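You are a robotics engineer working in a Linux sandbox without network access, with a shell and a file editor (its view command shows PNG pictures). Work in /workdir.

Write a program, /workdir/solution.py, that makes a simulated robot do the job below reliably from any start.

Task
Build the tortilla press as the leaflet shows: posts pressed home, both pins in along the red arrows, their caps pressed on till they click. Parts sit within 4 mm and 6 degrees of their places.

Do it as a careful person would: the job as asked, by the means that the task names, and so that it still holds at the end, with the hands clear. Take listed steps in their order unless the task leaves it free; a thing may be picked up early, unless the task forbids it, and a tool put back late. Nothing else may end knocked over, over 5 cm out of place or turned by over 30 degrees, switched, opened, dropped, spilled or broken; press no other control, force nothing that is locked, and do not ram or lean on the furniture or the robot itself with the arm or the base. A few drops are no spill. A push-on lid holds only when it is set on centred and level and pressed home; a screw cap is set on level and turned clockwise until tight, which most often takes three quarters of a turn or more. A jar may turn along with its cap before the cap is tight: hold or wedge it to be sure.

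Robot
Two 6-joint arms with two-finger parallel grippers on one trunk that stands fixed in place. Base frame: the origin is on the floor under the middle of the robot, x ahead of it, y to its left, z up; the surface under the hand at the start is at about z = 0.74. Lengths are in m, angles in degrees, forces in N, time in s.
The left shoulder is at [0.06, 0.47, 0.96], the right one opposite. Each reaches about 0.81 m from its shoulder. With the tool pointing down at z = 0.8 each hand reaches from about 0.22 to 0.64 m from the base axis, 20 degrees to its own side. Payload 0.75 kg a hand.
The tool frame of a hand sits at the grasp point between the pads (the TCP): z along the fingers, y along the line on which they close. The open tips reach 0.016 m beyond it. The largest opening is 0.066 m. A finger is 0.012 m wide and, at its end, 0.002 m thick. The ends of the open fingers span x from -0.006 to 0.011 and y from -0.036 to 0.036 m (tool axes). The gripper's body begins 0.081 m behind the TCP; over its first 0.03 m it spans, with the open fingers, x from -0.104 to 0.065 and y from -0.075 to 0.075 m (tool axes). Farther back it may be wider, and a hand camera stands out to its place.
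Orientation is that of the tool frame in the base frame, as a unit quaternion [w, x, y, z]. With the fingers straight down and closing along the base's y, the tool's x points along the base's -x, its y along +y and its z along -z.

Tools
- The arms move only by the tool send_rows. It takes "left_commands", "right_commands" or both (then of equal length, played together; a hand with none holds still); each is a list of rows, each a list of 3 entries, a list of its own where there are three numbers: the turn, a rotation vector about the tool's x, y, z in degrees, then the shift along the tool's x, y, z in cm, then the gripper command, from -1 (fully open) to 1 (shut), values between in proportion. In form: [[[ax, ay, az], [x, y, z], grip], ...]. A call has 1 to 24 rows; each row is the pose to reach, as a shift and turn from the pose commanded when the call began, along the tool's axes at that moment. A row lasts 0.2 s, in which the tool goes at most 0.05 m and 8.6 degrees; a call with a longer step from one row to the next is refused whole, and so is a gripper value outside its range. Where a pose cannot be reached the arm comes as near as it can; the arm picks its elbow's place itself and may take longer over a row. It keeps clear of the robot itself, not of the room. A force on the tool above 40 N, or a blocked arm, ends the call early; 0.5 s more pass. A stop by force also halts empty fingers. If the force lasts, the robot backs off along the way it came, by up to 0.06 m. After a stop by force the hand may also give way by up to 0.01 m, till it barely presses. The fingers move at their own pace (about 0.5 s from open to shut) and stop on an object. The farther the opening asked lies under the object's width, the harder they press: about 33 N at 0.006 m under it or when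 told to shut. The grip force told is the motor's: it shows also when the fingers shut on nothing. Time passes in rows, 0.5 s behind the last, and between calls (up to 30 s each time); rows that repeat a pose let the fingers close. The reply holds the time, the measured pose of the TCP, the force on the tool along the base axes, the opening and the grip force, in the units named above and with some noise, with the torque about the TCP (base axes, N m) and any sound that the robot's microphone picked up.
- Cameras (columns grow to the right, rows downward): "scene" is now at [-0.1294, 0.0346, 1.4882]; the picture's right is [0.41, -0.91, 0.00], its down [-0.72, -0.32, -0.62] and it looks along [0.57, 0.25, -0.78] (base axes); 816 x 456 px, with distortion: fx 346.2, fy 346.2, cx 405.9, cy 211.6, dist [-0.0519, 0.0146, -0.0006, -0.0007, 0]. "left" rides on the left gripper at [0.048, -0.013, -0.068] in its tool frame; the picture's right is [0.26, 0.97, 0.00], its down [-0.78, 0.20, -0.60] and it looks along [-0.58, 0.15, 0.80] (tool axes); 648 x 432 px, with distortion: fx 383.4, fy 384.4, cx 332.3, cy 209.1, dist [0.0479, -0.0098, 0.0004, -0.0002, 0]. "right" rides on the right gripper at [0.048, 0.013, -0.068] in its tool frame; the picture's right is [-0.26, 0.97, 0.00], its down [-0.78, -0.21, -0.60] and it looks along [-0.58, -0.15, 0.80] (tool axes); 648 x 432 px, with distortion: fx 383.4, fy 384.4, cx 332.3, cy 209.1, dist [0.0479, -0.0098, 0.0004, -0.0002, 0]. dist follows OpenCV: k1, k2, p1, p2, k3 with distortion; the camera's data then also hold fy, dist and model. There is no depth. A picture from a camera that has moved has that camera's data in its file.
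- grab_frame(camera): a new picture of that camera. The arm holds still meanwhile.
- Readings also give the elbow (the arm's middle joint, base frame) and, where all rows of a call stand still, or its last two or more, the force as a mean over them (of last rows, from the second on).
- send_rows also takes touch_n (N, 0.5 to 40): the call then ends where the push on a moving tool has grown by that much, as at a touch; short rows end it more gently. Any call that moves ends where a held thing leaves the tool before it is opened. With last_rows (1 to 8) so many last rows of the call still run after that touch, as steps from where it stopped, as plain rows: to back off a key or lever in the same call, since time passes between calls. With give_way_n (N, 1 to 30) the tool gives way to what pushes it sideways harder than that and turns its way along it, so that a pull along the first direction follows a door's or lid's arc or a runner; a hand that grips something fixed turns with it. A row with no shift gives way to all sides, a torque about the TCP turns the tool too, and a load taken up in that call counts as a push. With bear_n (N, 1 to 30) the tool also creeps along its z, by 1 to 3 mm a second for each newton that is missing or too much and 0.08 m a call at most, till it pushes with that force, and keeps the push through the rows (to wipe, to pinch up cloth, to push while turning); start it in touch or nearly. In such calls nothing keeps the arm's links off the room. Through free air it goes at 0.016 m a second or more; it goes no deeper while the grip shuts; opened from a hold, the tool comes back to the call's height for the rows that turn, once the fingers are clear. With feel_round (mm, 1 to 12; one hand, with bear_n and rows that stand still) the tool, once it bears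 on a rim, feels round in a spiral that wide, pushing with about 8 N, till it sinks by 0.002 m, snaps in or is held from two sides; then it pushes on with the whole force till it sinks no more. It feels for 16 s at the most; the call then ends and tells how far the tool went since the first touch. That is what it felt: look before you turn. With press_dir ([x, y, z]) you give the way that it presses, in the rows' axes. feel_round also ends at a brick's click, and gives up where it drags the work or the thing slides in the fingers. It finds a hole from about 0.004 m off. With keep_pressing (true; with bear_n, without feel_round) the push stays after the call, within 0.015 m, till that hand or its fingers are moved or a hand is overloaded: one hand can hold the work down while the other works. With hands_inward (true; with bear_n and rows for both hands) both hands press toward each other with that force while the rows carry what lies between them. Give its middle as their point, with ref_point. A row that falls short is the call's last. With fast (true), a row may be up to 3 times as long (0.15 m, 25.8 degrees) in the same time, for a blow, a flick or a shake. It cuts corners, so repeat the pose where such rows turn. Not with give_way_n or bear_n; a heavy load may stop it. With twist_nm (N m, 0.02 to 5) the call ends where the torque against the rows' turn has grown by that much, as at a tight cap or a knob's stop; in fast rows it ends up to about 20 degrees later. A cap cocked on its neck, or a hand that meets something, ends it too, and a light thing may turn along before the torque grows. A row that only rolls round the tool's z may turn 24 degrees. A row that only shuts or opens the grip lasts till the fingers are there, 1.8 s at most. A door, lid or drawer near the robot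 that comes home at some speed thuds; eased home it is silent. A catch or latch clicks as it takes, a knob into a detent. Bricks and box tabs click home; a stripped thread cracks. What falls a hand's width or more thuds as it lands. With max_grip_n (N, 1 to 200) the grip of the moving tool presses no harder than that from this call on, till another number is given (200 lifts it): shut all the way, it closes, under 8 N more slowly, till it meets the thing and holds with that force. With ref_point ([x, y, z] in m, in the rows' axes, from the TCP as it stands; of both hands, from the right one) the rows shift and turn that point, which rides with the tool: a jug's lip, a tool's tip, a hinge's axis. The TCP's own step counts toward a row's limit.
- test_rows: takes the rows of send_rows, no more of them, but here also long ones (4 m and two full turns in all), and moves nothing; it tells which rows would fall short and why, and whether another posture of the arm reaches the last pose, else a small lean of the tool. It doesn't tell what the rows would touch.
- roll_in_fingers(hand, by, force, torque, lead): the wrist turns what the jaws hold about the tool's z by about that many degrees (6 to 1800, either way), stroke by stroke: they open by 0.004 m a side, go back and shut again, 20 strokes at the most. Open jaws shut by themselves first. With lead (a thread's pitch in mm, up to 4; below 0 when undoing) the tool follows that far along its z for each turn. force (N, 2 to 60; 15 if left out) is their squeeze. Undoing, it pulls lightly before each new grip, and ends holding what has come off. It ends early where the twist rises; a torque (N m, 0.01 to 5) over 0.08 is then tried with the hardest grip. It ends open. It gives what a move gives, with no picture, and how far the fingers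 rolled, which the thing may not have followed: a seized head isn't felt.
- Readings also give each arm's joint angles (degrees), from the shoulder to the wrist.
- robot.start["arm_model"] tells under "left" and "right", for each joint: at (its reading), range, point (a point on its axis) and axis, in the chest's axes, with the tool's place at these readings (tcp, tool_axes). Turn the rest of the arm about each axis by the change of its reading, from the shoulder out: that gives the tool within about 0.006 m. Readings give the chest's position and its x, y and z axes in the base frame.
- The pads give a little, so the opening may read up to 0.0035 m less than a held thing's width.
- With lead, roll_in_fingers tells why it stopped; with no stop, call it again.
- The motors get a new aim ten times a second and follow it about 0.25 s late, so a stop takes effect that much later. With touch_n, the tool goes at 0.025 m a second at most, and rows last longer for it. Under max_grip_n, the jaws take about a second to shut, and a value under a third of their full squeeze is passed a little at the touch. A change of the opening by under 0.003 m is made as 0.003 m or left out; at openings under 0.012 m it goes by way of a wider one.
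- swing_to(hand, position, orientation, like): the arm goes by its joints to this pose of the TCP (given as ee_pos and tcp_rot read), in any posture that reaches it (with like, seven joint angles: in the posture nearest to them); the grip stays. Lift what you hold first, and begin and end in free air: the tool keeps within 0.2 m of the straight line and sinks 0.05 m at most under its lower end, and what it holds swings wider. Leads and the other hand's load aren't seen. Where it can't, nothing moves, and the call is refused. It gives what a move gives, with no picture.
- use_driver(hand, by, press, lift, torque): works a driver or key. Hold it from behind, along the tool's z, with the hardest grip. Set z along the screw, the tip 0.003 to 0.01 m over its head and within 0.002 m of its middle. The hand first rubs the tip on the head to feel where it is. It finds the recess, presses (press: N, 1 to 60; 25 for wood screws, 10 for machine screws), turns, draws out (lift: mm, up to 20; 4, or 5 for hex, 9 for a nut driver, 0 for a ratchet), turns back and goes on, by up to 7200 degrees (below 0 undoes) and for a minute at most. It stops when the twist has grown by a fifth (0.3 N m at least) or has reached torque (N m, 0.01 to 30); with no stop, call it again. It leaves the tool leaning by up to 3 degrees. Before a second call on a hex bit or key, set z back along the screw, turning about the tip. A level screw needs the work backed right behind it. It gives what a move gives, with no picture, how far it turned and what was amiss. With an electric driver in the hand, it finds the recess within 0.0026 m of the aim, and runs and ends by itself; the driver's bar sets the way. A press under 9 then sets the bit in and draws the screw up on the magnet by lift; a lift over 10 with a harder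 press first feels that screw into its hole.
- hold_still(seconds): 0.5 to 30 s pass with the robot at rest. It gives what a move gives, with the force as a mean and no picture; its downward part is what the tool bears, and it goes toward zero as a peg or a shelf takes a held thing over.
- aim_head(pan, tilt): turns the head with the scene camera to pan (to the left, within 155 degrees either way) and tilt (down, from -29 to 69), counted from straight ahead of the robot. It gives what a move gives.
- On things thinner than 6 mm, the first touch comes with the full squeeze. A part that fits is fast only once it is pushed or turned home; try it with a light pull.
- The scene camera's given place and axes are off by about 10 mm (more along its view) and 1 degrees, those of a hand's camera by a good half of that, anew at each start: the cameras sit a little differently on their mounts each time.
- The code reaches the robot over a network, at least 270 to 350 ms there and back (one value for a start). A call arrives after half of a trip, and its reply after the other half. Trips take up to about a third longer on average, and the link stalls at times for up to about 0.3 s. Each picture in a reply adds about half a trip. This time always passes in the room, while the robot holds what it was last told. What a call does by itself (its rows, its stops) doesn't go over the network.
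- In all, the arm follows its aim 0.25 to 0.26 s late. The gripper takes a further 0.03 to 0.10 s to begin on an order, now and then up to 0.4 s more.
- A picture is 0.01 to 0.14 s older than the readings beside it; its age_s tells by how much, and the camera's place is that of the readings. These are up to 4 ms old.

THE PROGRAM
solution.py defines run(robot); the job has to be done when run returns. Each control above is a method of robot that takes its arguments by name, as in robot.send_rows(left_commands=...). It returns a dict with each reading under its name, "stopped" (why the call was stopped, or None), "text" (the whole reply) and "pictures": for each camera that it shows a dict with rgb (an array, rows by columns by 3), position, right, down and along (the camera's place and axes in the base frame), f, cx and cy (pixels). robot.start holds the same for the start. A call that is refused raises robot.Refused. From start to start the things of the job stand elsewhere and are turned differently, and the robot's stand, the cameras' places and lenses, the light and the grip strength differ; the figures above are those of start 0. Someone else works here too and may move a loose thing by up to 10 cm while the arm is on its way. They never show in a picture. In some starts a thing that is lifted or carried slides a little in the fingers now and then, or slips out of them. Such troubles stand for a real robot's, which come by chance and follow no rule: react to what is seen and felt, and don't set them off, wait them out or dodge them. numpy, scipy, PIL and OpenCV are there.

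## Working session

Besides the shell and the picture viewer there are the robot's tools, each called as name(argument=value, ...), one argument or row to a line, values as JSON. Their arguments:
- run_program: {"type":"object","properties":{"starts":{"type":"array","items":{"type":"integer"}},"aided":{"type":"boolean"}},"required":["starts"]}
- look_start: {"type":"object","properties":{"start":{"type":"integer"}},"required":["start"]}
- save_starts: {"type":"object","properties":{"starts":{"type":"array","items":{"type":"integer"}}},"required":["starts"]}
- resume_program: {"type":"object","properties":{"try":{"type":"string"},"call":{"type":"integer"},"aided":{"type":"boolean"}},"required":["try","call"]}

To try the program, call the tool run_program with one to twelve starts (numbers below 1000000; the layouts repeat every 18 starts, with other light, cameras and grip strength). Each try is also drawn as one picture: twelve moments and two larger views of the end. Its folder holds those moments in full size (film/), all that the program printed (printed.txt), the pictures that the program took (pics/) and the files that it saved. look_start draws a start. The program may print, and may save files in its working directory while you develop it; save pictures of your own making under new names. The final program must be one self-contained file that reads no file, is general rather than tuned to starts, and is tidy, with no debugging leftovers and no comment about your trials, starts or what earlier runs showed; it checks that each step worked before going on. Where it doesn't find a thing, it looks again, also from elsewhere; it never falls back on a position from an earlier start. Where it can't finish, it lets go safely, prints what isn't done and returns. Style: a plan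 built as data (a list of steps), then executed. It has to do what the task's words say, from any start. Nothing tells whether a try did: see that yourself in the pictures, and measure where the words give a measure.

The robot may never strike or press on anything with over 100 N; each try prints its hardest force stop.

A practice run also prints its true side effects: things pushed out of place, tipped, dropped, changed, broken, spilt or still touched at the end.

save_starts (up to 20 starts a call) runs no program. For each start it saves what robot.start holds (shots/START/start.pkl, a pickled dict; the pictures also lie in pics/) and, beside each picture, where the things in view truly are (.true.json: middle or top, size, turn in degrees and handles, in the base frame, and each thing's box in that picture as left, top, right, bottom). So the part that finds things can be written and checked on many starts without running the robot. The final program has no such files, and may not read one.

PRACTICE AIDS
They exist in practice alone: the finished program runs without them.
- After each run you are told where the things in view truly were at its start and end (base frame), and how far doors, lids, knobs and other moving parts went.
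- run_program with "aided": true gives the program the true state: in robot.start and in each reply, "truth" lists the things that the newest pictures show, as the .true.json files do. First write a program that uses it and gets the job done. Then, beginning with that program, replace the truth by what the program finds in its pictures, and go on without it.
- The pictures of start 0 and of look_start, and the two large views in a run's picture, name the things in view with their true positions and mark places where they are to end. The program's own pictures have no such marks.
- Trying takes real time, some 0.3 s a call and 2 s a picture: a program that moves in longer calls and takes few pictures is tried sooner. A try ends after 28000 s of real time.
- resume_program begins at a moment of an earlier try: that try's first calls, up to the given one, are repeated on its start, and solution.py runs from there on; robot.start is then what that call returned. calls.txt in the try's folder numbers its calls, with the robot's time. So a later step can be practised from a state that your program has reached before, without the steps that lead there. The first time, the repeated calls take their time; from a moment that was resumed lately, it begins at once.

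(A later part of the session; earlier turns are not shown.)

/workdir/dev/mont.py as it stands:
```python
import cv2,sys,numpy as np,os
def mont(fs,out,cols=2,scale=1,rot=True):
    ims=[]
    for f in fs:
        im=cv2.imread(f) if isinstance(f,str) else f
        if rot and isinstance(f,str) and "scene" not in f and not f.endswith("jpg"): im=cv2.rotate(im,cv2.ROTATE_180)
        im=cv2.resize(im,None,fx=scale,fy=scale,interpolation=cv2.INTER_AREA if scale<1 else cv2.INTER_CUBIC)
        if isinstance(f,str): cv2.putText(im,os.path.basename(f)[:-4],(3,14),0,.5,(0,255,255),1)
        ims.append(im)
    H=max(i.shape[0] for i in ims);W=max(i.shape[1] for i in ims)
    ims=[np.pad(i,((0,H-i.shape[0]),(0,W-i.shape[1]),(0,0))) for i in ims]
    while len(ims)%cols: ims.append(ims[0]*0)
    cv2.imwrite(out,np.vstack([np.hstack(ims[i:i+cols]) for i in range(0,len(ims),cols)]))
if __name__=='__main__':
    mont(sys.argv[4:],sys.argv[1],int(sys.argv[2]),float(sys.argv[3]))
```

```bash
cd /workdir; cat src/d_see.py src/e_find.py
```

```text
from c_arms import *
# ---------------------------------------------------------------- pictures

class Picture:
    """One camera frame: its lens, and its brightness and two hues at several scales."""

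    def __init__(self, data, table=None):
        self.rgb = np.asarray(data['rgb'], np.float32)
        self.size = np.array(self.rgb.shape[1::-1])
        self.focal = np.array([data['f'], data.get('fy', data['f'])])
        self.centre = np.array([data['cx'], data['cy']])
        self.dist = np.array(data.get('dist', np.zeros(5)), float)
        u, _, v = np.linalg.svd(np.array([data['right'], data['down'], data['along']]).T)
        self.told = pose(u @ v, data['position'])
        self.hidden = np.zeros(self.rgb.shape[:2], np.uint8)
        self.floor = 0.06 * float(np.percentile(self.rgb[::4, ::4], 80)) + 2
        self._maps, self.fits, self.camera, self.colours = {}, {}, None, None
        self.table = np.zeros(3, np.float32)
        tones = self.tones(cv2.GaussianBlur(self.rgb, (0, 0), 2)[::4, ::4])
        bluest = np.median(tones[tones[..., 1] < np.percentile(tones[..., 1], 10) + 0.03], 0)
        bluest[1] = min(bluest[1], -0.2)
        self.table = bluest if table is None or bluest[1] < table[1] + 0.06 else table

    def tones(self, rgb):
        r, g, b = np.moveaxis(np.log(rgb + self.floor), -1, 0)
        return np.stack([(r + g + b) / 3, r - b, g - (r + b) / 2], -1) - self.table

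    def map(self, blur):
        if blur not in self._maps:
            self._maps[blur] = cv2.GaussianBlur(self.tones(cv2.GaussianBlur(self.rgb, (0, 0), 0.7)), (0, 0), blur)
        return self._maps[blur]

    def project(self, points):
        xy = points[..., :2] / np.maximum(points[..., 2:], 0.004)
        k1, k2, p1, p2 = self.dist[:4]
        r2 = np.minimum(np.sum(xy * xy, -1), 2.5)
        x, y = np.clip(xy[..., 0], -2, 2), np.clip(xy[..., 1], -2, 2)
        skew = np.stack([2 * p1 * x * y + p2 * (r2 + 2 * x * x), p1 * (r2 + 2 * y * y) + 2 * p2 * x * y], -1)
        return (xy * (1 + k1 * r2 + k2 * r2 * r2)[..., None] + skew) * self.focal + self.centre

    def rays(self, pixels):
        K = np.array([[self.focal[0], 0, self.centre[0]], [0, self.focal[1], self.centre[1]], [0, 0, 1]])
        xy = cv2.undistortPoints(np.asarray(pixels, float).reshape(-1, 1, 2), K, self.dist)[:, 0]
        return np.c_[xy, np.ones(len(xy))]

    def index(self, uv):
        """Flat pixel indices, and whether each is in plain view."""
        u, v = np.rint(uv[..., 0]).astype(int), np.rint(uv[..., 1]).astype(int)
        w, h = self.size
        flat = np.clip(v, 0, h - 1) * w + np.clip(u, 0, w - 1)
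        return flat, (u > 1) & (v > 1) & (u < w - 2) & (v < h - 2) & (self.hidden.ravel()[flat] == 0)

    def paint(self, canvas, corners, value, grow=3):
        """Fills what a convex body, given by its corners in the camera's frame, covers."""
        if corners[:, 2].min() <= 0.005:
            a, b = np.triu_indices(len(corners), 1)
            corners = (corners[a] + np.linspace(0, 1, 30)[:, None, None] * (corners[b] - corners[a])).reshape(-1, 3)
        else:
            corners = np.linspace(corners, np.roll(corners, 1, 0), 6).reshape(-1, 3)
        corners = corners[corners[:, 2] > 0.005]
        if len(corners) > 3:
            hull = cv2.convexHull(np.rint(self.project(corners)).astype(np.int32))
            cv2.fillConvexPoly(canvas, hull, value)
            cv2.polylines(canvas, [hull], True, value, 2 * grow)


def blocked(points, solids, slack=0.0003):
    """Which points (camera frame) lie behind one of the solids."""
    out = np.zeros(len(points), bool)
    for planes in solids:
        along = points @ planes[:, :3].T
        room = planes[:, 3] - slack
        with np.errstate(divide='ignore', invalid='ignore'):
            t = room / along
        enter = np.where(along < 0, t, 0).max(1)
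        leave = np.where(along > 0, t, 1).min(1)
        out |= np.maximum(enter, 0) < np.minimum(leave, 1)
    return out


class Edges:
    """The edge points of a shape that a picture should show, with the shape at T in the camera's frame."""

    def __init__(self, picture, shape, T, screens=(), margin=0.0, pitch=3.0, pick=None):
        rows = shape.rows
        eye = inv(T)[:3, 3]
        sight = unit(eye - rows[:, :3])
        f1, f2 = np.sum(sight * rows[:, 6:9], 1), np.sum(sight * rows[:, 9:12], 1)
        kind = rows[:, 12]
        rim = (f1 > 0) != (f2 > 0)
        use = np.where(kind >= OPENING, f1 > 0.25, rim | ((kind == SHARP) & (np.minimum(f1, f2) > 0.1)))
        index = np.flatnonzero(use) if pick is None else pick
        points = move(T, rows[index, :3])
        uv = picture.project(points)
        step = (picture.project(move(T, rows[index, :3] + 0.01 * rows[index, 3:6])) - uv) * 100
        length = norm(step, axis=1)
        if pick is None:
            keep = (points[:, 2] > 0.012) & (uv > -margin).all(1) & (uv < picture.size + margin).all(1)
            keep &= np.diff(np.floor(np.cumsum(np.minimum(length, pitch)) / pitch + 1e-6), prepend=0) > 0
            keep[keep] = ~blocked(points[keep], solids_at(shape.solids, T))
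            keep[keep] = ~blocked(points[keep], screens, -0.0005)
            index, points, uv, step, length = index[keep], points[keep], uv[keep], step[keep], length[keep]
        rows = rows[index]
        self.index, self.uv, self.kind, self.stuff = index, uv, rows[:, 12].astype(int), rows[:, 13].astype(int)
        self.rim = rim[index] & (self.kind < OPENING)
        self.length, self.scale = np.maximum(length, pitch), picture.focal[0] / np.maximum(1000 * points[:, 2], 12)
        outward = np.where((self.kind >= OPENING)[:, None], rows[:, 9:12], rows[:, 6:9] + rows[:, 9:12])
        normal = unit(step[:, ::-1] * (1, -1))
        away = picture.project(move(T, rows[:, :3] + 1e-5 * outward)) - uv
        self.normal = normal * np.where(np.sum(normal * away, 1) < 0, -1, 1)[:, None]
        steps = [np.broadcast_to(e, rows[:, :3].shape) for e in np.eye(3)] + [np.cross(e, rows[:, :3]) for e in np.eye(3)]
        self.jacobian = np.stack([(picture.project(move(T, rows[:, :3] + 1e-6 * s)) - uv) * 1e6 for s in steps], -1)
        self.across = np.einsum('nk,nkj->nj', self.normal, self.jacobian)
        self.behind = 2 * move(T, rows[:, :3] + 0.001 * unit(outward))
        # An outline may look a little wide or narrow; that of a steel shaft, which mirrors what is round it, much more so.
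        steel, along = self.stuff == STEEL, rows[:, 0] / SHAFT
        self.swelling = self.scale[:, None] * np.c_[0.15 * (self.rim & ~steel), 0.5 * steel * along, 0.5 * steel * (1 - along)]

    def tell(self, sure, miss=0.0, size=np.zeros(3)):
        """The information that the points give on the pose, whatever the swelling, and which way their offsets pull.

        Close up, the shape's own errors count for more than the pixels."""
        w = sure * np.minimum(self.length, 12) / (3 + self.scale ** 3 * np.where(self.stuff == STEEL, 1.5, 0.4))
        J = np.c_[self.across, self.swelling]
        info, pull = J.T @ (J * w[:, None]), J.T @ (w * miss)
        by_size = info[:6, 6:] @ inv(info[6:, 6:] + np.eye(3))
        return info[:6, :6] - by_size @ info[6:, :6], pull[:6] - by_size @ (pull[6:] - size)


# Hues (red over blue, green over both) of each material, counted from the table's, with their spread.
HUES = np.array([[0.92, 0.03], [0.78, 0.05], [0.66, -0.07], [1.25, -0.35], [0.25, 0], [0.27, 0]], np.float32)
SPREAD = np.array([[0.33, 0.13], [0.33, 0.13], [0.30, 0.13], [0.50, 0.25], [0.35, 0.15], [0.28, 0.15]], np.float32)


def likeness(tones, stuff):
    d = np.sum(((tones[..., 1:] - HUES[stuff]) / SPREAD[stuff]) ** 2, -1)
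    return 1 / (1 + (d / 2) ** 2)


def evidence(inner, outer, edges):
    """How much the tones on the two sides look like each edge: 0 to 1."""
    d = outer - inner
    light = np.where(edges.kind == OPENING, np.maximum(d[..., 0], 0), np.where(edges.kind == MARK, 0, d[..., 0]))
    hue = np.where(edges.kind == OPENING, 0, np.where(edges.kind == MARK, 3 * np.maximum(d[..., 2], 0) ** 2,
                                                      d[..., 1] ** 2 + 2 * d[..., 2] ** 2))
    contrast = light * light + 2 * hue
    own = np.where((edges.kind == OPENING)[:, None], outer, inner)
    return contrast / (contrast + 0.08) * (0.15 + 0.85 * likeness(own, edges.stuff))


UNSEEN = 0.35


def agreement(picture, edges, uv, reach):
    """Evidence for each edge point when it lies at uv, looked for within the reach in pixels."""
    tones = picture.map(max(0.5, reach / 2)).reshape(-1, 3)
    a, seen_a = picture.index(uv - reach * edges.normal)
    b, seen_b = picture.index(uv + reach * edges.normal)
    return np.where(seen_a & seen_b, evidence(tones[a], tones[b], edges), UNSEEN)


def root(cov):
    w, v = np.linalg.eigh(cov)
    return v * np.sqrt(np.maximum(w, 1e-16))


def search(picture, shape, T, cov, screens, rng):
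    """Annealed search within the given uncertainty; returns a few likely poses."""
    L = root(cov)
    edges = Edges(picture, shape, T, screens)
    if len(edges.uv) < 6:
        edges = Edges(picture, shape, T, screens, 60)
    if len(edges.uv) < 6:
        return [T]
    spread = float(np.sqrt(np.mean(np.sum((edges.jacobian @ L) ** 2, (1, 2)))))
    if spread < 1.0:
        return [T]
    extent = float(np.sqrt(np.sum(np.var(edges.uv, 0))))
    stages = [r for r in (10, 6, 3.5, 2) if r <= max(2, min(1.2 * spread, extent / 5))]
    z = np.zeros((1, 6))
    for stage, reach in enumerate(stages):
        edges = Edges(picture, shape, T @ twist(L @ z[0]), screens, 2 * spread if stage == 0 else 30)
        if len(edges.uv) > 170:
            edges = Edges(picture, shape, T @ twist(L @ z[0]), screens, pick=np.sort(rng.choice(
                edges.index, 170, False, unit_sum(np.where(edges.kind >= OPENING, 2.5, 1.0)))))
        if len(edges.uv) < 6:
            break
        across = edges.across @ L
        stride = root(inv(across.T @ across / len(across) / reach ** 2 + 2 * np.eye(6)))
        points = shape.rows[edges.index, :3]

        def merit(z):
            uv = picture.project(move(T @ twist(z @ L.T), points).astype(np.float32))
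            worth = min(len(points), 100) * 0.9
            return worth * agreement(picture, edges, uv, reach).mean(1) - 0.5 * np.sum(z * z, 1)

        if stage == 0:
            count = int(np.clip(150 * (spread / reach) ** 2, 150, 2500))
            z = np.vstack([z, 1.15 * rng.standard_normal((count, 6))])
        score = merit(z)
        keep = 10 if stage == 0 else 4
        chosen = []
        for i in np.argsort(-score)[:300]:
            if all(np.sqrt(np.mean((across @ (z[i] - z[j])) ** 2)) > 0.7 * reach for j in chosen):
                chosen.append(i)
                if len(chosen) == keep:
                    break
        z, score = z[chosen], score[chosen]
        for scale in (1.0, 0.7, 0.5, 0.4, 0.3):
            tries = z[:, None] + scale * rng.standard_normal((len(z), 24, 6)) @ stride.T * 0.6
            scores = merit(tries.reshape(-1, 6)).reshape(len(z), -1)
            weights = np.exp(np.minimum(scores - scores.max(1, keepdims=True), 0) / 1.5)
            mean = np.einsum('ct,ctj->cj', weights / weights.sum(1, keepdims=True), tries)
            tries = np.concatenate([tries, mean[:, None], z[:, None]], 1)
            scores = np.c_[scores, merit(mean), score]
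            z, score = tries[np.arange(len(z)), scores.argmax(1)], scores.max(1)
        order = np.argsort(-score)
        z, score = z[order], score[order]
    return [T @ twist(L @ v) for v in z[:2]]


def unit_sum(w):
    return w / w.sum()


def measure(picture, edges, reach):
    """Offset of the nearest fitting edge along each point's normal, its evidence, and whether it is in view."""
    offsets = np.arange(-reach - 2, reach + 2.01, 0.5)
    tangent = edges.normal[:, ::-1] * (1, -1)
    line = edges.uv[:, None] + offsets[:, None] * edges.normal[:, None]
    rgb = 0
    for side in (-1.5, 0, 1.5):
        at = (line + side * tangent[:, None]).astype(np.float32)
        rgb = rgb + cv2.remap(picture.rgb, at[..., 0], at[..., 1], cv2.INTER_LINEAR, borderMode=cv2.BORDER_REPLICATE) / 3
    rgb = cv2.GaussianBlur(rgb, (5, 1), 1.0)
    tones = picture.tones(rgb).transpose(1, 0, 2)
    strength = evidence(tones[:-8], tones[8:], edges).T
    slope = norm(rgb[:, 5:-3] - rgb[:, 3:-5], axis=2)
    offsets = offsets[4:-4]
    peak = np.zeros(slope.shape, bool)
    peak[:, 1:-1] = (slope[:, 1:-1] >= slope[:, :-2]) & (slope[:, 1:-1] > slope[:, 2:])
    worth = peak * strength * np.sqrt(slope / (slope.max(1, keepdims=True) + 1e-6)) * np.exp(-0.5 * (offsets / (0.7 * reach)) ** 2)
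    i, k = np.arange(len(slope)), np.clip(worth.argmax(1), 1, len(offsets) - 2)
    a, b, c = slope[i, k - 1], slope[i, k], slope[i, k + 1]
    found = offsets[k] + 0.5 * np.clip(0.5 * (a - c) / np.minimum(a - 2 * b + c, -1e-6), -0.5, 0.5)
    seen = picture.index(edges.uv - 2 * edges.normal)[1] & picture.index(edges.uv + 2 * edges.normal)[1]
    return found, strength[i, k] * peak[i, k] * seen, seen


class Fit:
    """A shape's pose in a picture, refined on its edges, with what the picture tells about it."""

    def __init__(self, picture, shape, T, prior, cov, screens):
        self.T, self.info, self.pull = T, np.zeros((6, 6)), np.zeros(6)
        self.seen, self.support, self.share, self.merit = 0, 0.0, 0.0, -np.inf
        precision, size = np.eye(9), np.zeros(3)
        precision[:6, :6] = inv(cov + 1e-13 * np.eye(6))
        for reach, soft in ((4, 2.0), (3, 1.2), (2.5, 0.8), (2.5, 0.7)):
            edges = Edges(picture, shape, self.T, screens)
            if len(edges.uv) < 6:
                return
            edges.uv += (edges.swelling @ size)[:, None] * edges.normal
            found, strength, seen = measure(picture, edges, reach)
            J, off = np.c_[edges.across, edges.swelling], np.r_[twist_of(inv(prior) @ self.T), size]
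            miss, slack = found, np.hypot(1, 0.2 * edges.scale)
            for _ in range(4):
                sure = np.clip(1.6 * strength - 0.25, 0, 1) / (1 + (miss / soft / slack) ** 2) ** 2
                w = sure * np.minimum(edges.length, 12) / 3 / slack ** 2
                step = np.linalg.solve(J.T @ (J * w[:, None]) + precision, J.T @ (w * found) - precision @ off)
                miss = found - J @ step
            self.T, size = self.T @ twist(step[:6]), size + step[6:]
        self.info, self.pull = edges.tell(sure, miss, size)
        good = np.clip(2.5 * strength - 0.25, 0, 1) / (1 + (miss / 1.3 / slack) ** 4)
        plain = edges.rim & ~blocked(edges.behind, solids_at(shape.solids, self.T))
        count = seen * np.where(plain | (edges.kind >= OPENING), 1, 0.4) * edges.length / 3
        self.edges, self.good = edges, good
        self.seen, self.support = float(count.sum()), float(count @ good)
        self.share = self.support / max(self.seen, 1)
        off = twist_of(inv(prior) @ self.T)
        self.surprise = float(off @ precision[:6, :6] @ off)
        self.merit = 0.6 * (self.support - 0.4 * self.seen) - 0.5 * (self.surprise + size @ size)


def locate(picture, shape, T, cov, screens, rng):
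    return max((Fit(picture, shape, start, T, cov, screens) for start in search(picture, shape, T, cov, screens, rng)),
               key=lambda fit: fit.merit)
from d_see import *

# ---------------------------------------------------------------- finding things by their colour

BLUE, UNKNOWN = 6, 7
PITCH = 0.003
MAP_X, MAP_Y = np.meshgrid(np.arange(0.12, 1.1, PITCH), np.arange(-0.85, 0.85, PITCH), indexing='ij')
# Brightness and hues of oak, pine, walnut, red, steel or paper, black and the table, and their spreads.
LOOKS = np.array([[-0.2, 0.93, 0.025], [0.05, 0.78, 0.04], [-0.5, 0.68, -0.07], [-0.2, 1.1, -0.37], [0.3, 0.34, 0],
                  [-0.8, 0.3, 0], [0, 0.03, 0]], np.float32)
LOOKS_SPREAD = np.array([[0.5, 0.17, 0.04], [0.5, 0.15, 0.04], [0.45, 0.2, 0.04], [0.5, 0.3, 0.12], [0.4, 0.11, 0.04],
                         [0.35, 0.14, 0.04], [0.5, 0.11, 0.04]], np.float32)
GLARE = np.float32([0.7, 0.33, 0])


def materials(picture):
    """For each pixel, how likely it shows each material; the two light woods count as one."""
    if picture.colours is None:
        d = np.min([np.sum(((picture.map(0.5)[:, :, None] - LOOKS - share * (GLARE - LOOKS)) / LOOKS_SPREAD) ** 2, -1) + 4 * share
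                    for share in (0, 0.35)], 0)
        p = np.exp(-0.5 * (d - d.min(-1, keepdims=True)))
        picture.colours = p = p / p.sum(-1, keepdims=True)
        p[..., OAK] = p[..., PINE] = p[..., OAK] + p[..., PINE]
    return picture.colours


def from_above(picture, view, image, height):
    """An image of the picture's size as a map of the level plane at that height; zero where it is not seen."""
    points = move(view, np.stack([MAP_X, MAP_Y, np.full_like(MAP_X, height)], -1).astype(np.float32))
    uv = picture.project(points).astype(np.float32)
    ahead = norm(points[..., :2], axis=-1) < 1.55 * points[..., 2]
    return cv2.remap(image.astype(np.float32), uv[..., 0], uv[..., 1], cv2.INTER_LINEAR) * ahead


def stencil(polygons, radius):
    """Convex outlines, in m round the middle, drawn at the map's pitch."""
    half = int(radius / PITCH) + 7
    fine = np.zeros((6 * half + 3,) * 2, np.uint8)
    for points in polygons:
        cv2.fillConvexPoly(fine, cv2.convexHull(np.rint(3 * (points[:, 1::-1] / PITCH + half) + 1).astype(np.int32)), 1)
    return cv2.resize(fine.astype(np.float32), (2 * half + 1,) * 2, interpolation=cv2.INTER_AREA)


def matched(image, kernel):
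    return cv2.filter2D(image, -1, kernel, borderType=cv2.BORDER_CONSTANT)


def table_top(picture, view):
    """The least and greatest x and y of the table's top, as far as it shows."""
    blue = cv2.erode((from_above(picture, view, materials(picture)[..., BLUE], TABLE) > 0.7).astype(np.uint8), np.ones((5, 5)))
    _, labels, stats, _ = cv2.connectedComponentsWithStats(blue)
    top = np.isin(labels, 1 + np.flatnonzero(stats[1:, cv2.CC_STAT_AREA] > 0.25 * stats[1:, cv2.CC_STAT_AREA].max()))
    x, y = MAP_X[top.sum(1) > 0.2 / PITCH, 0], MAP_Y[0, top.sum(0) > 0.15 / PITCH]
    return np.array([[x.min() + 0.01, y.min()], [x.max(), y.max()]])


def leaflet_foot(picture, view, table):
    """The pose of the line on which the leaflet stands, or None."""
    light, warmth, _ = np.moveaxis(picture.map(0.5), -1, 0)
    paper = from_above(picture, view, (light > -0.15) & (warmth > 0.18) & (warmth < 0.66), TABLE)
    paper = (2 * paper - 1) * (MAP_X < table[1, 0]) * (MAP_Y > table[0, 1]) * (MAP_Y < table[1, 1])
    found = []
    for yaw in range(-30, 31, 3):
        sheet = stencil([move(Rz(yaw), ring(0, 0.1, -0.21, 0.21, 0))], 0.26)
        round_it = stencil([move(Rz(yaw), ring(-0.03, 0.03, -0.24, 0.24, 0))], 0.26)
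        weights = np.where(sheet > 0, sheet * (0.25 + round_it), -round_it)
        score = matched(paper, weights / abs(weights).sum())
        i = score.argmax()
        found.append((score.flat[i], yaw, MAP_X.flat[i], MAP_Y.flat[i]))
    score, yaw, x, y = max(found)
    return shift(x, y, TABLE) @ Rz(yaw) if score > 0.25 else None


def lying(kind, turned):
    """A part turned so, on a surface at the origin."""
    points = move(turned, SHAPES[kind].points)
    return pose(None, -np.r_[(points.min(0) + points.max(0))[:2] / 2, points[:, 2].min()]) @ turned


POST_RESTS = [Ry(-90), Rx(90), Rx(180), Rx(0)]
RESTS = {kind: [lying(kind, turned) for turned in ways] for kind, ways in {
    'base': [Rx(0)], 'plate': [Rx(0)], 'rest': [Rx(0)], 'lever': [Rx(0), Ry(90)], 'short post': POST_RESTS,
    'tall post': POST_RESTS, 'pin': [Ry(3.7)], 'cap': [Rx(0), Ry(-90), Ry(90)]}.items()}


def coloured_solids(kind, rest):
    """Corners and material of the solids that a part shows; the rest is known by what lies on it."""
    bodies = [(kind, rest)] + [(other, rest @ T) for other, T in ON_REST.values() if kind == 'rest']
    return [(move(T, corners), stuff) for k, T in bodies for corners, stuff in zip(SHAPES[k].corners, SHAPES[k].stuffs)]


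def sightings(picture, view, explained, allowed, kind, rest, height):
    """Places where a part, lying so at that height, would account for colours that nothing known does.

    Gives pairs of a score, up to 1, and the part's pose."""
    colours, radius, solids = materials(picture), SHAPES[kind].radius, coloured_solids(kind, rest)
    expected = np.take_along_axis(colours, np.minimum(explained, BLUE)[..., None].astype(int), -1)[..., 0]
    crop = np.ix_(allowed.any(1), allowed.any(0))
    x, y, maps = MAP_X[crop], MAP_Y[crop], {}
    for stuff in dict.fromkeys(stuff for _, stuff in solids):
        level = 0.6 * next(corners[:, 2].max() for corners, s in solids if s == stuff)
        own = colours[..., stuff]
        gain = np.where(explained == BLUE, own - 0.25 * (1 - own) - 0.75 * expected, own - expected) * (explained != UNKNOWN)
        maps[stuff] = (from_above(picture, view, gain, height + level) * allowed)[crop]
    yaws = np.arange(0, 360, 5 if radius > 0.08 else 10 if radius > 0.02 else 30)
    scores = np.zeros((len(yaws),) + x.shape, np.float32)
    for score, yaw in zip(scores, yaws):
        covered = 0
        for stuff in list(maps)[::-1]:
            inside = stencil([move(Rz(yaw), corners) for corners, s in solids if s == stuff], radius)
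            fringe = cv2.dilate(inside, np.ones((9, 9))) - cv2.dilate(inside, np.ones((3, 3)))
            score += matched(maps[stuff], inside * (1 - covered)) - 0.4 * matched(np.maximum(maps[stuff], 0), fringe)
            covered = np.maximum(covered, inside)
        score /= covered.sum()
    found, best = [], scores.max(0)
    least = max(0.15, 0.6 * best.max())
    for _ in range(3):
        distance = np.hypot(x - x.flat[best.argmax()], y - y.flat[best.argmax()])
        near = np.flatnonzero(distance < 0.006 + 0.25 * radius)
        local = scores.reshape(len(yaws), -1)[:, near]
        top, where = local.max(1), near[local.argmax(1)]
        peaks = np.flatnonzero((top >= np.roll(top, 1)) & (top >= np.roll(top, -1)) & (top > max(least, top.max() - 0.2)))
        found += [(float(top[i]), shift(x.flat[where[i]], y.flat[where[i]], height) @ Rz(yaws[i]) @ rest)
                  for i in (peaks[np.argsort(-top[peaks])][:4] if kind != 'cap' or not len(peaks) else range(len(yaws)))]
        best = np.where(distance < 0.012 + 0.5 * radius, -1, best)
        if best.max() < least:
            break
    return found
```

```bash
cd /workdir; cat dev/devrt.py; cat dev/lg; cat dev/ed.py; ls dev; W=170 dev/lg 011_start40 120 150 | head -70
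```

```text
# development runtime: logging, overlays, truth
import pickle, sys, traceback, os, functools, time as _time
np.set_printoptions(suppress=True, linewidth=200, precision=4)
LOG = open('log.txt', 'w'); DEPTH = [0]; REC = [None]; T0 = _time.process_time()
def say(*a):
    r = REC[0]
    _print(f'#{r.n if r else 0:<4}' + ' ' * DEPTH[0], *a, file=LOG); LOG.flush()
_print = print
def print(*a):
    _print(f'#{REC[0].n}', *a); say('PRINT', *a); e = sys.exc_info()[1]
    if e is not None and not isinstance(e, Trouble): say(traceback.format_exc()); _print('BUG', traceback.format_exc()[-400:])
class Rec:
    def __init__(s, robot):
        s.r = robot; s.log = []; s.start = robot.start; s.Refused = robot.Refused; s.last = robot.start; s.n = 0; s.truth = robot.start.get('truth'); s.b = None
        s.log.append(('start', {}, s.strip(robot.start))); REC[0] = s
    def strip(s, r):
        d = {k: v for k, v in r.items() if k != 'pictures'}
        d['pictures'] = {c: {k: v for k, v in p.items() if k != 'rgb'} for c, p in r.get('pictures', {}).items()}
        return d
    def __getattr__(s, n):
        def f(**k):
            s.n += 1
            try: r = getattr(s.r, n)(**k)
            except s.Refused as e:
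                s.log.append((n, k, str(e))); say('REFUSED', n, e); raise
            s.log.append((n, k, s.strip(r)))
            if 'left_ee_pos' in r: s.last = r
            if n == 'grab_frame': s.truth = r.get('truth')
            if r.get('stopped'): say('STOPPED', r['stopped'])
            for l in r.get('text', '').split('\n'):
                if l and not l.startswith(('time', 'left_', 'right_', 'chest', 'head pan', 'left joints', 'right joints', 'stopped')) and n != 'grab_frame': say('TEXT', l[:200])
            return r
        return f
    def save(s): pickle.dump(s.log, open('log.pkl', 'wb'))
def overlay(p, n):
    im = cv2.convertScaleAbs(p.rgb[:, :, ::-1], alpha=1.3)
    for f in p.fits.values():
        if not hasattr(f, 'edges'): continue
        for uv, g in zip(f.edges.uv, f.good):
            x, y = np.rint(uv).astype(int)
            if 0 <= x < im.shape[1] and 0 <= y < im.shape[0]: im[y:y + 2, x:x + 2] = (0, 255, 0) if g > .4 else (255, 0, 255)
    if p.size[0] < 700: im = cv2.rotate(im, cv2.ROTATE_180)
    cv2.putText(im, f'{n} {p.camera[:5]}', (3, 14), 0, .5, (0, 255, 255), 1)
    cv2.imwrite(f'v{n:04d}.jpg', im, [cv2.IMWRITE_JPEG_QUALITY, 85])
def mm(T): return (twist_of(T) * [1e3, 1e3, 1e3, 57.3, 57.3, 57.3]).round(1)
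def kind_of(n):
    return next((k for k in ('base', 'plate', 'lever', 'rest', 'short post', 'tall post', 'pin', 'cap') if k in n), None)
MID = {'base': (0, 0, .017), 'plate': (0, .021, .021), 'lever': (0, .1275, .011), 'short post': (0, 0, .014), 'tall post': (0, 0, .025), 'pin': (.042, 0, 0), 'cap': (.01, 0, 0), 'rest': (0, 0, .008)}
def truth_err(b, name):
    t = b.robot.truth; w = b.world
    if not t or name not in w.kind: return ''
    c = move(w.at(name), MID[KIT[name]]); cs = [np.array(x['centre']) for x in t if kind_of(x['name']) == KIT[name]]
    if not cs: return ''
    return 'err ' + str(((c - min(cs, key=lambda x: norm(x - c))) * 1e3).round(1))
_spot = Looker.spot
def spot(self, picture, name):
    before = self.world.at(name, picture.camera)
    r = _spot(self, picture, name); f = picture.fits[name]
    if r is not None:
        say(f'{picture.camera[:5]} {name}: {r} seen {f.seen:.0f} sh {f.share:.2f} su {getattr(f, "surprise", 0):.0f}', mm(inv(before) @ f.T), truth_err(self, name))
        overlay(picture, self.robot.n)
    else: say(f'{picture.camera[:5]} {name}: unseen')
    return r
Looker.spot = spot
_find = Looker.find
def find(self, picture, name, thorough=False):
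    r = _find(self, picture, name, thorough)
    say('find', picture.camera[:5], name, thorough, r, *((f'sh {picture.fits[name].share:.2f}', mm(self.world.at(name)), truth_err(self, name)) if r else ())); overlay(picture, self.robot.n); return r
Looker.find = find
def brief(x):
    if isinstance(x, Place): return x.kind + str((x.goal[:3, 3] * 1e3).round())
    if isinstance(x, Grasps): return 'G' + str(mm(x.poses[0]).round()) if len(x.poses) == 1 else 'G*'
    if isinstance(x, np.ndarray): return str(mm(x).round()) if x.shape == (4, 4) else str(x.round(3 if abs(x).max(initial=0) < 3 else 0)) if x.size < 8 else '[..]'
    if isinstance(x, (float, np.floating)): return f'{x:.4g}'
    if isinstance(x, (list, tuple)): return '(' + ' '.join(map(brief, x)) + ')'
    if isinstance(x, dict): return '{' + ' '.join(map(str, x)) + '}'
    if callable(x) or isinstance(x, Shape): return '.'
    return str(x)
def trace(cls, name, after=None, before=True):
    if not hasattr(cls, name): return
    f = getattr(cls, name)
    @functools.wraps(f)
    def g(self, *a, **k):
        if before: say('>', name, *[brief(x)[:90] for x in a], *[f'{n}={brief(v)[:40]}' for n, v in k.items()])
        DEPTH[0] += before; t = _time.process_time()
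        try: r = f(self, *a, **k)
        finally: DEPTH[0] -= before
        if after: say('<', name, after(self, r, *a), f'cpu {_time.process_time() - t:.1f}' if _time.process_time() - t > 1 else '')
        return r
    setattr(cls, name, g)
def feel(b, side):
    r = b.robot.last
    return f"{side} p {(b.world.at(side)[:3, 3] * 1e3).round(1)} F {r.get(side + '_ft_force')} op {b.arms[side].opening}"
def stand(b, name, place):
    o, a, d = b.standing(name, place); T = b.world.at(name, 'base')
    return f'out {o * 1e3:.1f} aside {a * 1e3:.1f} deg {d:.1f} {mm(inv(nearest_goal(place, T)) @ T)}'
for n in 'survey take_stock seek confirm close_on back_off let_go pick set_down pass_over pick_for bring draw_in set_aside centre_base slide_base make_room push_home line_up offer enter regrip begin finish recover steady check_press empty_hand'.split(): trace(Builder, n)
for n in 'transfers by_table by_air best_slide'.split(): trace(Builder, n, lambda s, r, *a: brief(r[0]), False)
trace(Builder, 'take_view', lambda s, r, *a: r, False)
trace(Builder, 'route', lambda s, r, *a: f'{a[0]} {len(r)} {r[-1].round()}', False)
trace(Builder, 'settle', lambda s, r, *a: f'{r * 1e3:.2f}', False)
trace(Builder, 'hold', lambda s, r, side, name, g: f'{feel(s, side)} off {mm(s.world.local[name] @ g.poses[0])}', False)
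trace(Builder, 'inspect', lambda s, r, c, name, place: stand(s, name, place), False)
trace(Builder, 'advance', lambda s, r, side, name, place, *a: f'{brief(a[:2])} met {r:.1f} {stand(s, name, place)} {feel(s, side)}', False)
trace(Builder, 'push', lambda s, r, loads: ' | '.join(f'{brief(l[1])} {feel(s, side)}' for side, l in loads.items()), False)
trace(Builder, 'picks', lambda s, r, side, name, *a: f'{side} {name} {r.costs.min():.1f} n {np.isfinite(r.costs).sum()}', False)
trace(Builder, 'placings', lambda s, r, side, name, *a: f'{side} {name} {r.costs.min():.1f} n {np.isfinite(r.costs).sum()}', False)
def keep(b, index):
    d = dict(b.__dict__); d.pop('robot')
    d['fixtures'] = [(T, s.__dict__) for T, s in d['fixtures']]; d['world'] = d['world'].__dict__; d['arms'] = {s: a.__dict__ for s, a in d['arms'].items()}
    pickle.dump((index, b.robot.n, d), open(f'state{index:02d}_{b.robot.n}.pkl', 'wb'))
def restore(robot, blob):
    index, robot.n, d = blob['state']; robot.start = blob['start']; b = Builder.__new__(Builder)
    def make(cls, dd): o = cls(); o.__dict__.update(dd); return o
    d['fixtures'] = [(T, make(Shape, s)) for T, s in d['fixtures']]; d['world'] = make(World, d['world']); d['arms'] = {s: make(Arm, a) for s, a in d['arms'].items()}
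    b.__dict__.update(d); b.robot = robot
    return b, index
_carry = carry_out
def carry_out(builder, label, *a):
    if label not in [s[0] for s in PLAN]: return _carry(builder, label, *a)
    index = [s[0] for s in PLAN].index(label); keep(builder, index); REC[0].b = builder
    say(f'======== {index} {label}  t={builder.robot.last.get("time")} cpu={_time.process_time() - T0:.0f}')
    if index >= STOP_AT: raise SystemExit
    return _carry(builder, label, *a)
STOP_AT = 99; RESUME = None
_run = run
def run(robot):
    robot = Rec(robot)
    try:
        if RESUME:
            import base64, zlib
            b, index = restore(robot, pickle.loads(zlib.decompress(base64.b64decode(RESUME))))
            pickle.dump(dict(robot.start), open('start.pkl', 'wb'))
            build(b, PLAN[index:])
        else:
            pickle.dump(dict(robot.start), open('start.pkl', 'wb')); _run(robot)
    except SystemExit: pass
    except Exception: say(traceback.format_exc()); _print(traceback.format_exc()[-500:])
    finally: robot.save(); say('END', robot.last.get('time'), f'cpu={_time.process_time() - T0:.0f}')
#!/bin/bash
# usage: lg run from to [grep -v pattern]
d=$(ls -d /workdir/runs/$1* | head -1)
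awk -F'[# ]' -v a=$2 -v b=$3 '$2>=a && $2<=b' $d/log.txt | grep -v -E "${4:-scene .*(True|unseen)|unseen|< route|< picks|> confirm|> back_off|take_view True|^#[0-9]+ +(left|right) +(base|short post|tall post|plate|lever)[ 12]*: True.* su [0-9] }" | sed -E 's/ +/ /g; s/\[ /[/g; s/ \]/]/g' | cut -c1-${W:-170}
def sub(f,a,b,n=1):
    p='/workdir/src/'+f;s=open(p).read();assert s.count(a)>=1,(f,a);assert n==0 or s.count(a)==n,(f,a,s.count(a));open(p,'w').write(s.replace(a,b))
def cut(f,a,z,b):
    """replace from a up to (not including) z"""
    p='/workdir/src/'+f;s=open(p).read();assert s.count(a)==1,(f,a,s.count(a));i=s.index(a);j=s.index(z,i+len(a)) if z else len(s);open(p,'w').write(s[:i]+b+s[j:])
G.pkl
c1.py
c2.py
c3.py
c4.py
c5.py
calls.py
dev.py
devrt.py
dry.py
e1.py
e2.py
e3.py
ed.py
fake.py
fitview.py
geo.py
kin.py
lay.py
lg
mont.py
off.py
parts_dev.py
rec.py
replay.py
resume.py
see.py
shapes.py
tfind.py
top.py
util.py
x1.py
x2.py
#124 < settle 0.62 
#126 right base: False seen 60 sh 0.19 su 0 [-0.1 -0. 0.1 -0. 0. -0.] err [0.7 -3. -0.]
#126 < inspect out 24.4 aside 1.2 deg 0.3 [-0.8 0.8 24.4 0.1 0.2 0.1] 
#131 < settle 1.04 
#132 < advance (0.011 0.5) met 5.2 out 18.1 aside 1.3 deg 0.5 [-1. 0.7 18.1 -0.1 0.4 -0.] right p [501.8 -108.2 831.2] F [-4.3, -3.3, 5.2] op 0.0352 
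#134 right base: True seen 116 sh 0.65 su 11 [-11.1 -6.5 0.6 0.3 0.4 8.6] err [-4.9 9.5 -0.]
#134 left short post 1: False seen 69 sh 0.39 su 1 [2.4 1.6 0.1 -0. 0. -1.2] err [-10.1 26.8 0.1]
#134 right short post 1: False seen 30 sh 0.01 su 0 [-0.1 -0.1 -0. -0. -0. 0.1] err [-10.1 26.8 0.1]
#134 < inspect out 17.9 aside 31.6 deg 9.7 [31.3 0. 17.9 -0.3 -0.9 -9.6] 
#136 > line_up right short post 2 short post[29. 112. 34.] 0.0235 (left right) [0. 0. 0.]
#138 left base: True seen 396 sh 0.93 su 11 [13.6 4.5 0.9 -0.1 -0.1 -9.6] err [0.8 -3. 0.]
#138 right base: False seen 63 sh 0.25 su 1 [0.5 0.1 -0.3 -0.1 -0.2 -0.] err [0.8 -3. 0.]
#138 < inspect out 22.9 aside 1.4 deg 1.4 [-0.1 1.6 22.9 -0.6 -1.2 -0.3] 
#143 < settle 0.82 
#144 < advance (0.011 0.5) met 4.5 out 18.5 aside 2.7 deg 0.7 [-2.3 0.9 18.5 0.1 0.7 0.] right p [502.3 -107.6 831.4] F [-1.0, -3.8, 4.5] op 0.0352 
#146 left short post 1: False seen 74 sh 0.23 su 3 [-2.9 -3. -0.1 0.1 -0. 1.8] err [-9.3 19.5 0.1]
#146 right short post 1: False seen 33 sh 0.00 su 0 [0. 0. 0. -0. -0. -0.] err [-9.3 19.5 0.1]
#146 < inspect out 18.4 aside 24.3 deg 8.7 [23.9 1.6 18.4 -0.3 -0.8 -8.6] 
#147 > line_up right short post 2 short post[29. 112. 34.] 0.0235 (left right) [0.002 0. 0.]
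#149 left base: False seen 309 sh 0.80 su 52 [8.7 4.8 0.2 -0. 0.1 -8.4] err [-4.6 4.8 0.]
#149 left short post 1: False seen 74 sh 0.25 su 2 [-2.4 -2.3 -0.1 0. -0. 1.6] err [-9.7 23.6 0.1]
#149 right short post 1: False seen 37 sh 0.02 su 0 [-0.5 -0.7 -0. -0. -0. 0.4] err [-9.7 23.6 0.1]
#149 < inspect out 23.2 aside 28.8 deg 9.5 [28.4 1. 23.2 -0.4 -1. -9.4] 
```

```bash
cd /workdir; W=190 dev/lg 011_start40 100 200 'zzzz' | head -120; python3 dev/mont.py /tmp/a.png 2 1.0 runs/011_start40/v0126.jpg runs/011_start40/v0134.jpg runs/011_start40/v0146.jpg runs/011_start40/v0149.jpg
```

```text
#100 right short post 2: True seen 172 sh 0.98 su 2 [-0.7 -0.6 -0.9 -0.5 -0.5 -0.1] err [-2.2 -3.1 -0.1]
#100 > pick_for (short post 2) {left right}
#100 < picks left short post 2 inf n 0 
#100 < picks right short post 2 0.2 n 31 
#100 > pick right short post 2 G[6. -0. 39. -156. -0. 90.] [384. -266. 750. 91. -53. 90.] [10. 28. 107. 32. 61. 50.]
#100 > close_on right short post 2 G[6. -0. 39. -156. -0. 90.] [10. 28. 107. 32. 61. 50.]
#101 < route right 2 [10. 28. 107. 32. 61. 50.] 
#103 > confirm right short post 2
#104 right short post 2: True seen 189 sh 0.98 su 0 [0. 0.5 0.2 -0. -0.1 0.2] err [-2.4 -3.3 -0.1]
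#105 > confirm right short post 2
#106 right short post 2: True seen 231 sh 0.91 su 1 [-0.2 0. 0.3 -0. -0.3 0.] err [-2.4 -3.4 -0.1]
#108 < settle 0.85 
#109 < hold right p [403.8 -299.8 756.5] F [-4.1, -0.8, -0.2] op 0.0352 off [-0.1 -0. 0.6 -0. -0.1 0.] 
#111 right short post 2: True seen 227 sh 0.80 su 0 [0.9 0.1 0.1 0.1 -1. 0.2] err [-2.6 -2.8 0.6]
#111 < placings right short post 2 0.2 n 1 
#111 < route right 2 [24. 38. 90. 80. 52. -117.] 
#114 right base: unseen
#114 right short post 1: unseen
#114 right short post 2: True seen 227 sh 0.71 su 0 [-0. -0. -0. 0.1 -0.1 0.3] err [1. -5.8 -1.1]
#114 < inspect out 71.8 aside 0.5 deg 0.6 [0.7 -0.1 71.8 0.3 0.4 -0.2] 
#115 < route left 1 [50. 34. 86. 22. 30. -11.] 
#116 < take_view True 
#116 > enter right short post 2 short post[29. 112. 34.] (left right)
#116 > line_up right short post 2 short post[29. 112. 34.] 0.0235 (left right) [0. 0. 0.]
#118 left base: True seen 260 sh 0.99 su 1 [0.6 0.2 -0.2 0. -0.2 -0.1] err [0.6 -3.2 0.]
#118 right base: False seen 37 sh 0.18 su 0 [0.1 0. -0.1 -0. -0. -0.] err [0.6 -3.2 0.]
#118 left short post 1: True seen 109 sh 0.94 su 0 [0.1 0.2 0.1 0.1 0.1 0.1] err [0.5 -4.2 0.1]
#118 right short post 1: unseen
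#118 left short post 2: True seen 134 sh 0.91 su 3 [-0.1 -0.7 1.1 0.1 1.4 0.3] err [0.6 -5.4 -0.7]
#118 right short post 2: True seen 225 sh 0.74 su 0 [-0. -0. -0. 0. -0.3 0.2] err [0.6 -5.4 -0.7]
#118 < inspect out 30.2 aside 1.3 deg 1.5 [-0.8 0.2 30.2 0.1 1.5 0.1] 
#124 < settle 0.62 
#126 left base: True seen 257 sh 0.99 su 0 [0.1 0.1 -0. 0. -0.1 -0.] err [0.7 -3. -0.]
#126 right base: False seen 60 sh 0.19 su 0 [-0.1 -0. 0.1 -0. 0. -0.] err [0.7 -3. -0.]
#126 left short post 1: True seen 109 sh 0.95 su 0 [0.1 0.2 0. 0. 0.1 0.1] err [0.6 -4.1 0.]
#126 right short post 1: unseen
#126 left short post 2: True seen 133 sh 0.91 su 1 [-0. -0.4 -0.1 -0.1 0.2 0.2] err [0.3 -5.1 -0.5]
#126 right short post 2: True seen 225 sh 0.77 su 0 [0. -0. -0. 0. -0.2 0.2] err [0.3 -5.1 -0.5]
#126 < inspect out 24.4 aside 1.2 deg 0.3 [-0.8 0.8 24.4 0.1 0.2 0.1] 
#131 < settle 1.04 
#132 < advance (0.011 0.5) met 5.2 out 18.1 aside 1.3 deg 0.5 [-1. 0.7 18.1 -0.1 0.4 -0.] right p [501.8 -108.2 831.2] F [-4.3, -3.3, 5.2] op 0.0352 
#134 left base: True seen 256 sh 0.98 su 1 [-0.3 0.2 -0.2 -0. -0.1 0.] err [0.8 -2.7 -0.]
#134 right base: True seen 116 sh 0.65 su 11 [-11.1 -6.5 0.6 0.3 0.4 8.6] err [-4.9 9.5 -0.]
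#134 left short post 1: False seen 69 sh 0.39 su 1 [2.4 1.6 0.1 -0. 0. -1.2] err [-10.1 26.8 0.1]
#134 right short post 1: False seen 30 sh 0.01 su 0 [-0.1 -0.1 -0. -0. -0. 0.1] err [-10.1 26.8 0.1]
#134 left short post 2: True seen 112 sh 0.92 su 1 [0.5 -0.2 0.1 -0.1 -1.4 0.1] err [1.3 -5.7 -1.1]
#134 right short post 2: True seen 231 sh 0.77 su 1 [0.1 -0.1 0.1 -0.3 -0.4 -0.2] err [1.3 -5.6 -1.]
#134 < inspect out 17.9 aside 31.6 deg 9.7 [31.3 0. 17.9 -0.3 -0.9 -9.6] 
#135 < route left 1 [47. 40. 84. 66. 13. 72.] 
#136 < take_view True 
#136 > line_up right short post 2 short post[29. 112. 34.] 0.0235 (left right) [0. 0. 0.]
#138 left base: True seen 396 sh 0.93 su 11 [13.6 4.5 0.9 -0.1 -0.1 -9.6] err [0.8 -3. 0.]
#138 right base: False seen 63 sh 0.25 su 1 [0.5 0.1 -0.3 -0.1 -0.2 -0.] err [0.8 -3. 0.]
#138 left short post 1: True seen 90 sh 0.93 su 0 [-0. 0.1 -0.1 0.1 0.1 0.1] err [0.7 -4.2 0.]
#138 right short post 1: unseen
#138 left short post 2: True seen 155 sh 0.91 su 1 [-0.4 -0.7 0. -0.4 -0.1 -0.3] err [0.5 -5.8 -1.]
#138 right short post 2: True seen 228 sh 0.74 su 1 [0.2 -0. -0.1 0.2 -0.3 -0.1] err [0.5 -5.9 -1.]
#138 < inspect out 22.9 aside 1.4 deg 1.4 [-0.1 1.6 22.9 -0.6 -1.2 -0.3] 
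#143 < settle 0.82 
#144 < advance (0.011 0.5) met 4.5 out 18.5 aside 2.7 deg 0.7 [-2.3 0.9 18.5 0.1 0.7 0.] right p [502.3 -107.6 831.4] F [-1.0, -3.8, 4.5] op 0.0352 
#146 left base: True seen 286 sh 1.00 su 1 [0.2 -0. 0.4 -0.1 0.1 0.] err [1.2 -3.4 0.]
#146 right base: True seen 104 sh 0.67 su 7 [-6.5 -6.3 0.2 0.3 0.2 7.8] err [-4.8 3.9 0.]
#146 left short post 1: False seen 74 sh 0.23 su 3 [-2.9 -3. -0.1 0.1 -0. 1.8] err [-9.3 19.5 0.1]
#146 right short post 1: False seen 33 sh 0.00 su 0 [0. 0. 0. -0. -0. -0.] err [-9.3 19.5 0.1]
#146 left short post 2: True seen 162 sh 0.93 su 3 [0.8 -0.1 0.6 -0.5 -1.5 -0.1] err [0.8 -5.1 -0.4]
#146 right short post 2: True seen 229 sh 0.73 su 1 [0.1 -0.1 -0.2 -0.1 -0.4 -0.] err [0.8 -5.2 -0.5]
#146 < inspect out 18.4 aside 24.3 deg 8.7 [23.9 1.6 18.4 -0.3 -0.8 -8.6] 
#147 > line_up right short post 2 short post[29. 112. 34.] 0.0235 (left right) [0.002 0. 0.]
#149 left base: False seen 309 sh 0.80 su 52 [8.7 4.8 0.2 -0. 0.1 -8.4] err [-4.6 4.8 0.]
#149 right base: True seen 55 sh 1.00 su 3 [-1.1 -0.1 0.5 0.2 0.3 0.4] err [-4.7 6.7 0.]
#149 left short post 1: False seen 74 sh 0.25 su 2 [-2.4 -2.3 -0.1 0. -0. 1.6] err [-9.7 23.6 0.1]
#149 right short post 1: False seen 37 sh 0.02 su 0 [-0.5 -0.7 -0. -0. -0. 0.4] err [-9.7 23.6 0.1]
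#149 left short post 2: True seen 165 sh 0.92 su 1 [0. -0.3 0.4 -0.2 -0. -0.] err [1.1 -6.3 -0.6]
#149 right short post 2: True seen 227 sh 0.73 su 1 [0.3 -0.2 -0.3 0.2 -0.2 -0.] err [1. -6.4 -0.8]
#149 < inspect out 23.2 aside 28.8 deg 9.5 [28.4 1. 23.2 -0.4 -1. -9.4] 
#151 < settle 0.54 
#153 left base: True seen 378 sh 0.94 su 9 [11.5 4.8 0.2 0. -0.1 -9.2] err [1.1 -3.6 0.]
#153 right base: True seen 66 sh 0.91 su 12 [-13.4 -0.6 0.8 0.2 0.3 8.6] err [1.9 10.6 0.]
#153 left short post 1: False seen 75 sh 0.24 su 6 [8.7 -0. 0.1 0. 0.1 -1.5] err [-3.1 27.5 0.1]
#153 right short post 1: unseen
#153 left short post 2: True seen 173 sh 0.89 su 1 [-0.2 -0.2 0.6 -0.1 -0.1 -0.] err [0.7 -5.6 -1.1]
#153 right short post 2: True seen 232 sh 0.76 su 1 [-0.2 0.1 0.1 0. -0.3 -0.] err [0.7 -5.6 -1.]
#153 < inspect out 23.9 aside 7.4 deg 0.3 [4.8 -5.7 23.9 0.2 -0.2 -0.1] 
#159 < settle 0.40 
#161 left base: True seen 376 sh 0.94 su 10 [14.8 -2.2 0.1 0. -0.1 -9.2] err [0.9 -3.2 0.]
#161 right base: True seen 52 sh 1.00 su 10 [-11.5 0. 0.5 0.2 0.2 8.5] err [1.9 9.1 0.]
#161 left short post 1: False seen 76 sh 0.26 su 5 [6.9 0.8 0.1 -0. 0.1 -1.4] err [-2.9 25.3 0.1]
#161 right short post 1: unseen
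#161 left short post 2: True seen 168 sh 0.82 su 1 [-0.5 0. 0.5 -0. -0. -0.1] err [1.1 -6. -1.2]
#161 right short post 2: True seen 232 sh 0.74 su 1 [-0.1 0. -0. -0. -0.4 -0.1] err [1.2 -6. -1.2]
#161 < inspect out 23.7 aside 1.6 deg 0.2 [-0.4 1.5 23.7 0.2 0. 0.] 
#163 < settle 0.52 
#164 < advance (0.011 0.5) met 2.7 out 18.2 aside 0.8 deg 0.8 [0.4 0.8 18.2 -0. 0.7 -0.4] right p [508.1 -79.3 830.9] F [-0.4, -1.2, 2.7] op 0.0352 
#166 left base: True seen 383 sh 0.94 su 9 [13.3 -2. 0. -0. -0.1 -9.] err [0.8 -3.4 0.]
#166 right base: True seen 66 sh 0.63 su 10 [-0.5 -0.2 1. 0.7 0.5 0.2] err [0.6 -3.3 0.]
#166 left short post 1: True seen 91 sh 0.93 su 0 [0.1 0.1 -0.1 0.1 0. -0.1] err [0.5 -4.5 0.1]
#166 right short post 1: unseen
#166 left short post 2: True seen 126 sh 0.89 su 2 [0.4 -0.1 1.2 0.1 -0.5 0.] err [1.4 -6.7 -2.4]
#166 right short post 2: True seen 233 sh 0.74 su 2 [0. -0.1 -0.6 -0.1 -0.5 -0.1] err [1.5 -6.8 -2.8]
#166 < inspect out 17.1 aside 30.5 deg 8.5 [-30. 5.2 17.1 -0. 0.2 8.5] 
#167 < route left 1 [58. 38. 78. 5. 33. 38.] 
#168 < take_view True 
#168 > line_up right short post 2 short post[29. 112. 34.] 0.0235 (left right) [-0.002 0. 0.]
#170 left base: True seen 223 sh 0.99 su 1 [0.6 -0.8 -0.1 0.1 -0.1 0.] err [0.4 -3.3 0.]
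#170 right base: True seen 80 sh 0.97 su 6 [-6. 1.6 0.2 0. 0.1 9.] err [2.3 3.5 0.]
#170 left short post 1: False seen 78 sh 0.33 su 0 [0.2 0.1 0. -0. 0. -0.2] err [-2.2 19. 0.1]
#170 right short post 1: True seen 44 sh 0.94 su 0 [-0.2 -0.3 -0. -0.1 0. 0.1] err [-2.4 19.4 0.1]
#170 left short post 2: True seen 138 sh 0.89 su 11 [-1.3 0.3 2.6 0.3 -0.1 0.2] err [1.3 -5.4 -1.1]
#170 right short post 2: True seen 228 sh 0.72 su 9 [0.2 -0. -1.6 -0.1 -0.3 -0.1] err [1.2 -5.5 -1.9]
#170 < inspect out 26.1 aside 4.6 deg 0.9 [-3.7 2.5 26.1 0.3 0.2 -0.8] 
#171 < settle 0.42 
#173 left base: True seen 297 sh 0.95 su 8 [8.3 -3.4 -0.3 -0. 0. -9.2] err [-1. -3. -0.]
#173 right base: True seen 54 sh 1.00 su 6 [-4.6 3. 0.1 0.2 0.1 8.5] err [2.3 2. -0.]
#173 left short post 1: False seen 77 sh 0.32 su 0 [-0.4 0.1 -0. -0. 0. -0.3] err [-2.4 18. 0.]
#173 right short post 1: unseen
#173 left short post 2: True seen 137 sh 0.95 su 1 [-0.2 0.1 0.5 0.1 0. 0.1] err [0.4 -5.6 -1.1]
#173 right short post 2: True seen 232 sh 0.73 su 1 [0.1 0. -0.4 -0.1 -0.3 0.1] err [0.4 -5.7 -1.2]
#173 < inspect out 23.8 aside 4.9 deg 0.4 [-5. 0.5 23.8 0. -0.2 0.3] 
#174 < settle 0.57 
#175 < advance (0.011 0.5) met 4.4 out 18.7 aside 4.4 deg 0.8 [-3.3 2.5 18.7 -0. 0.8 -0.2] right p [510.1 -82.9 831.] F [-0.6, -0.5, 4.4] op 0.0352 
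```

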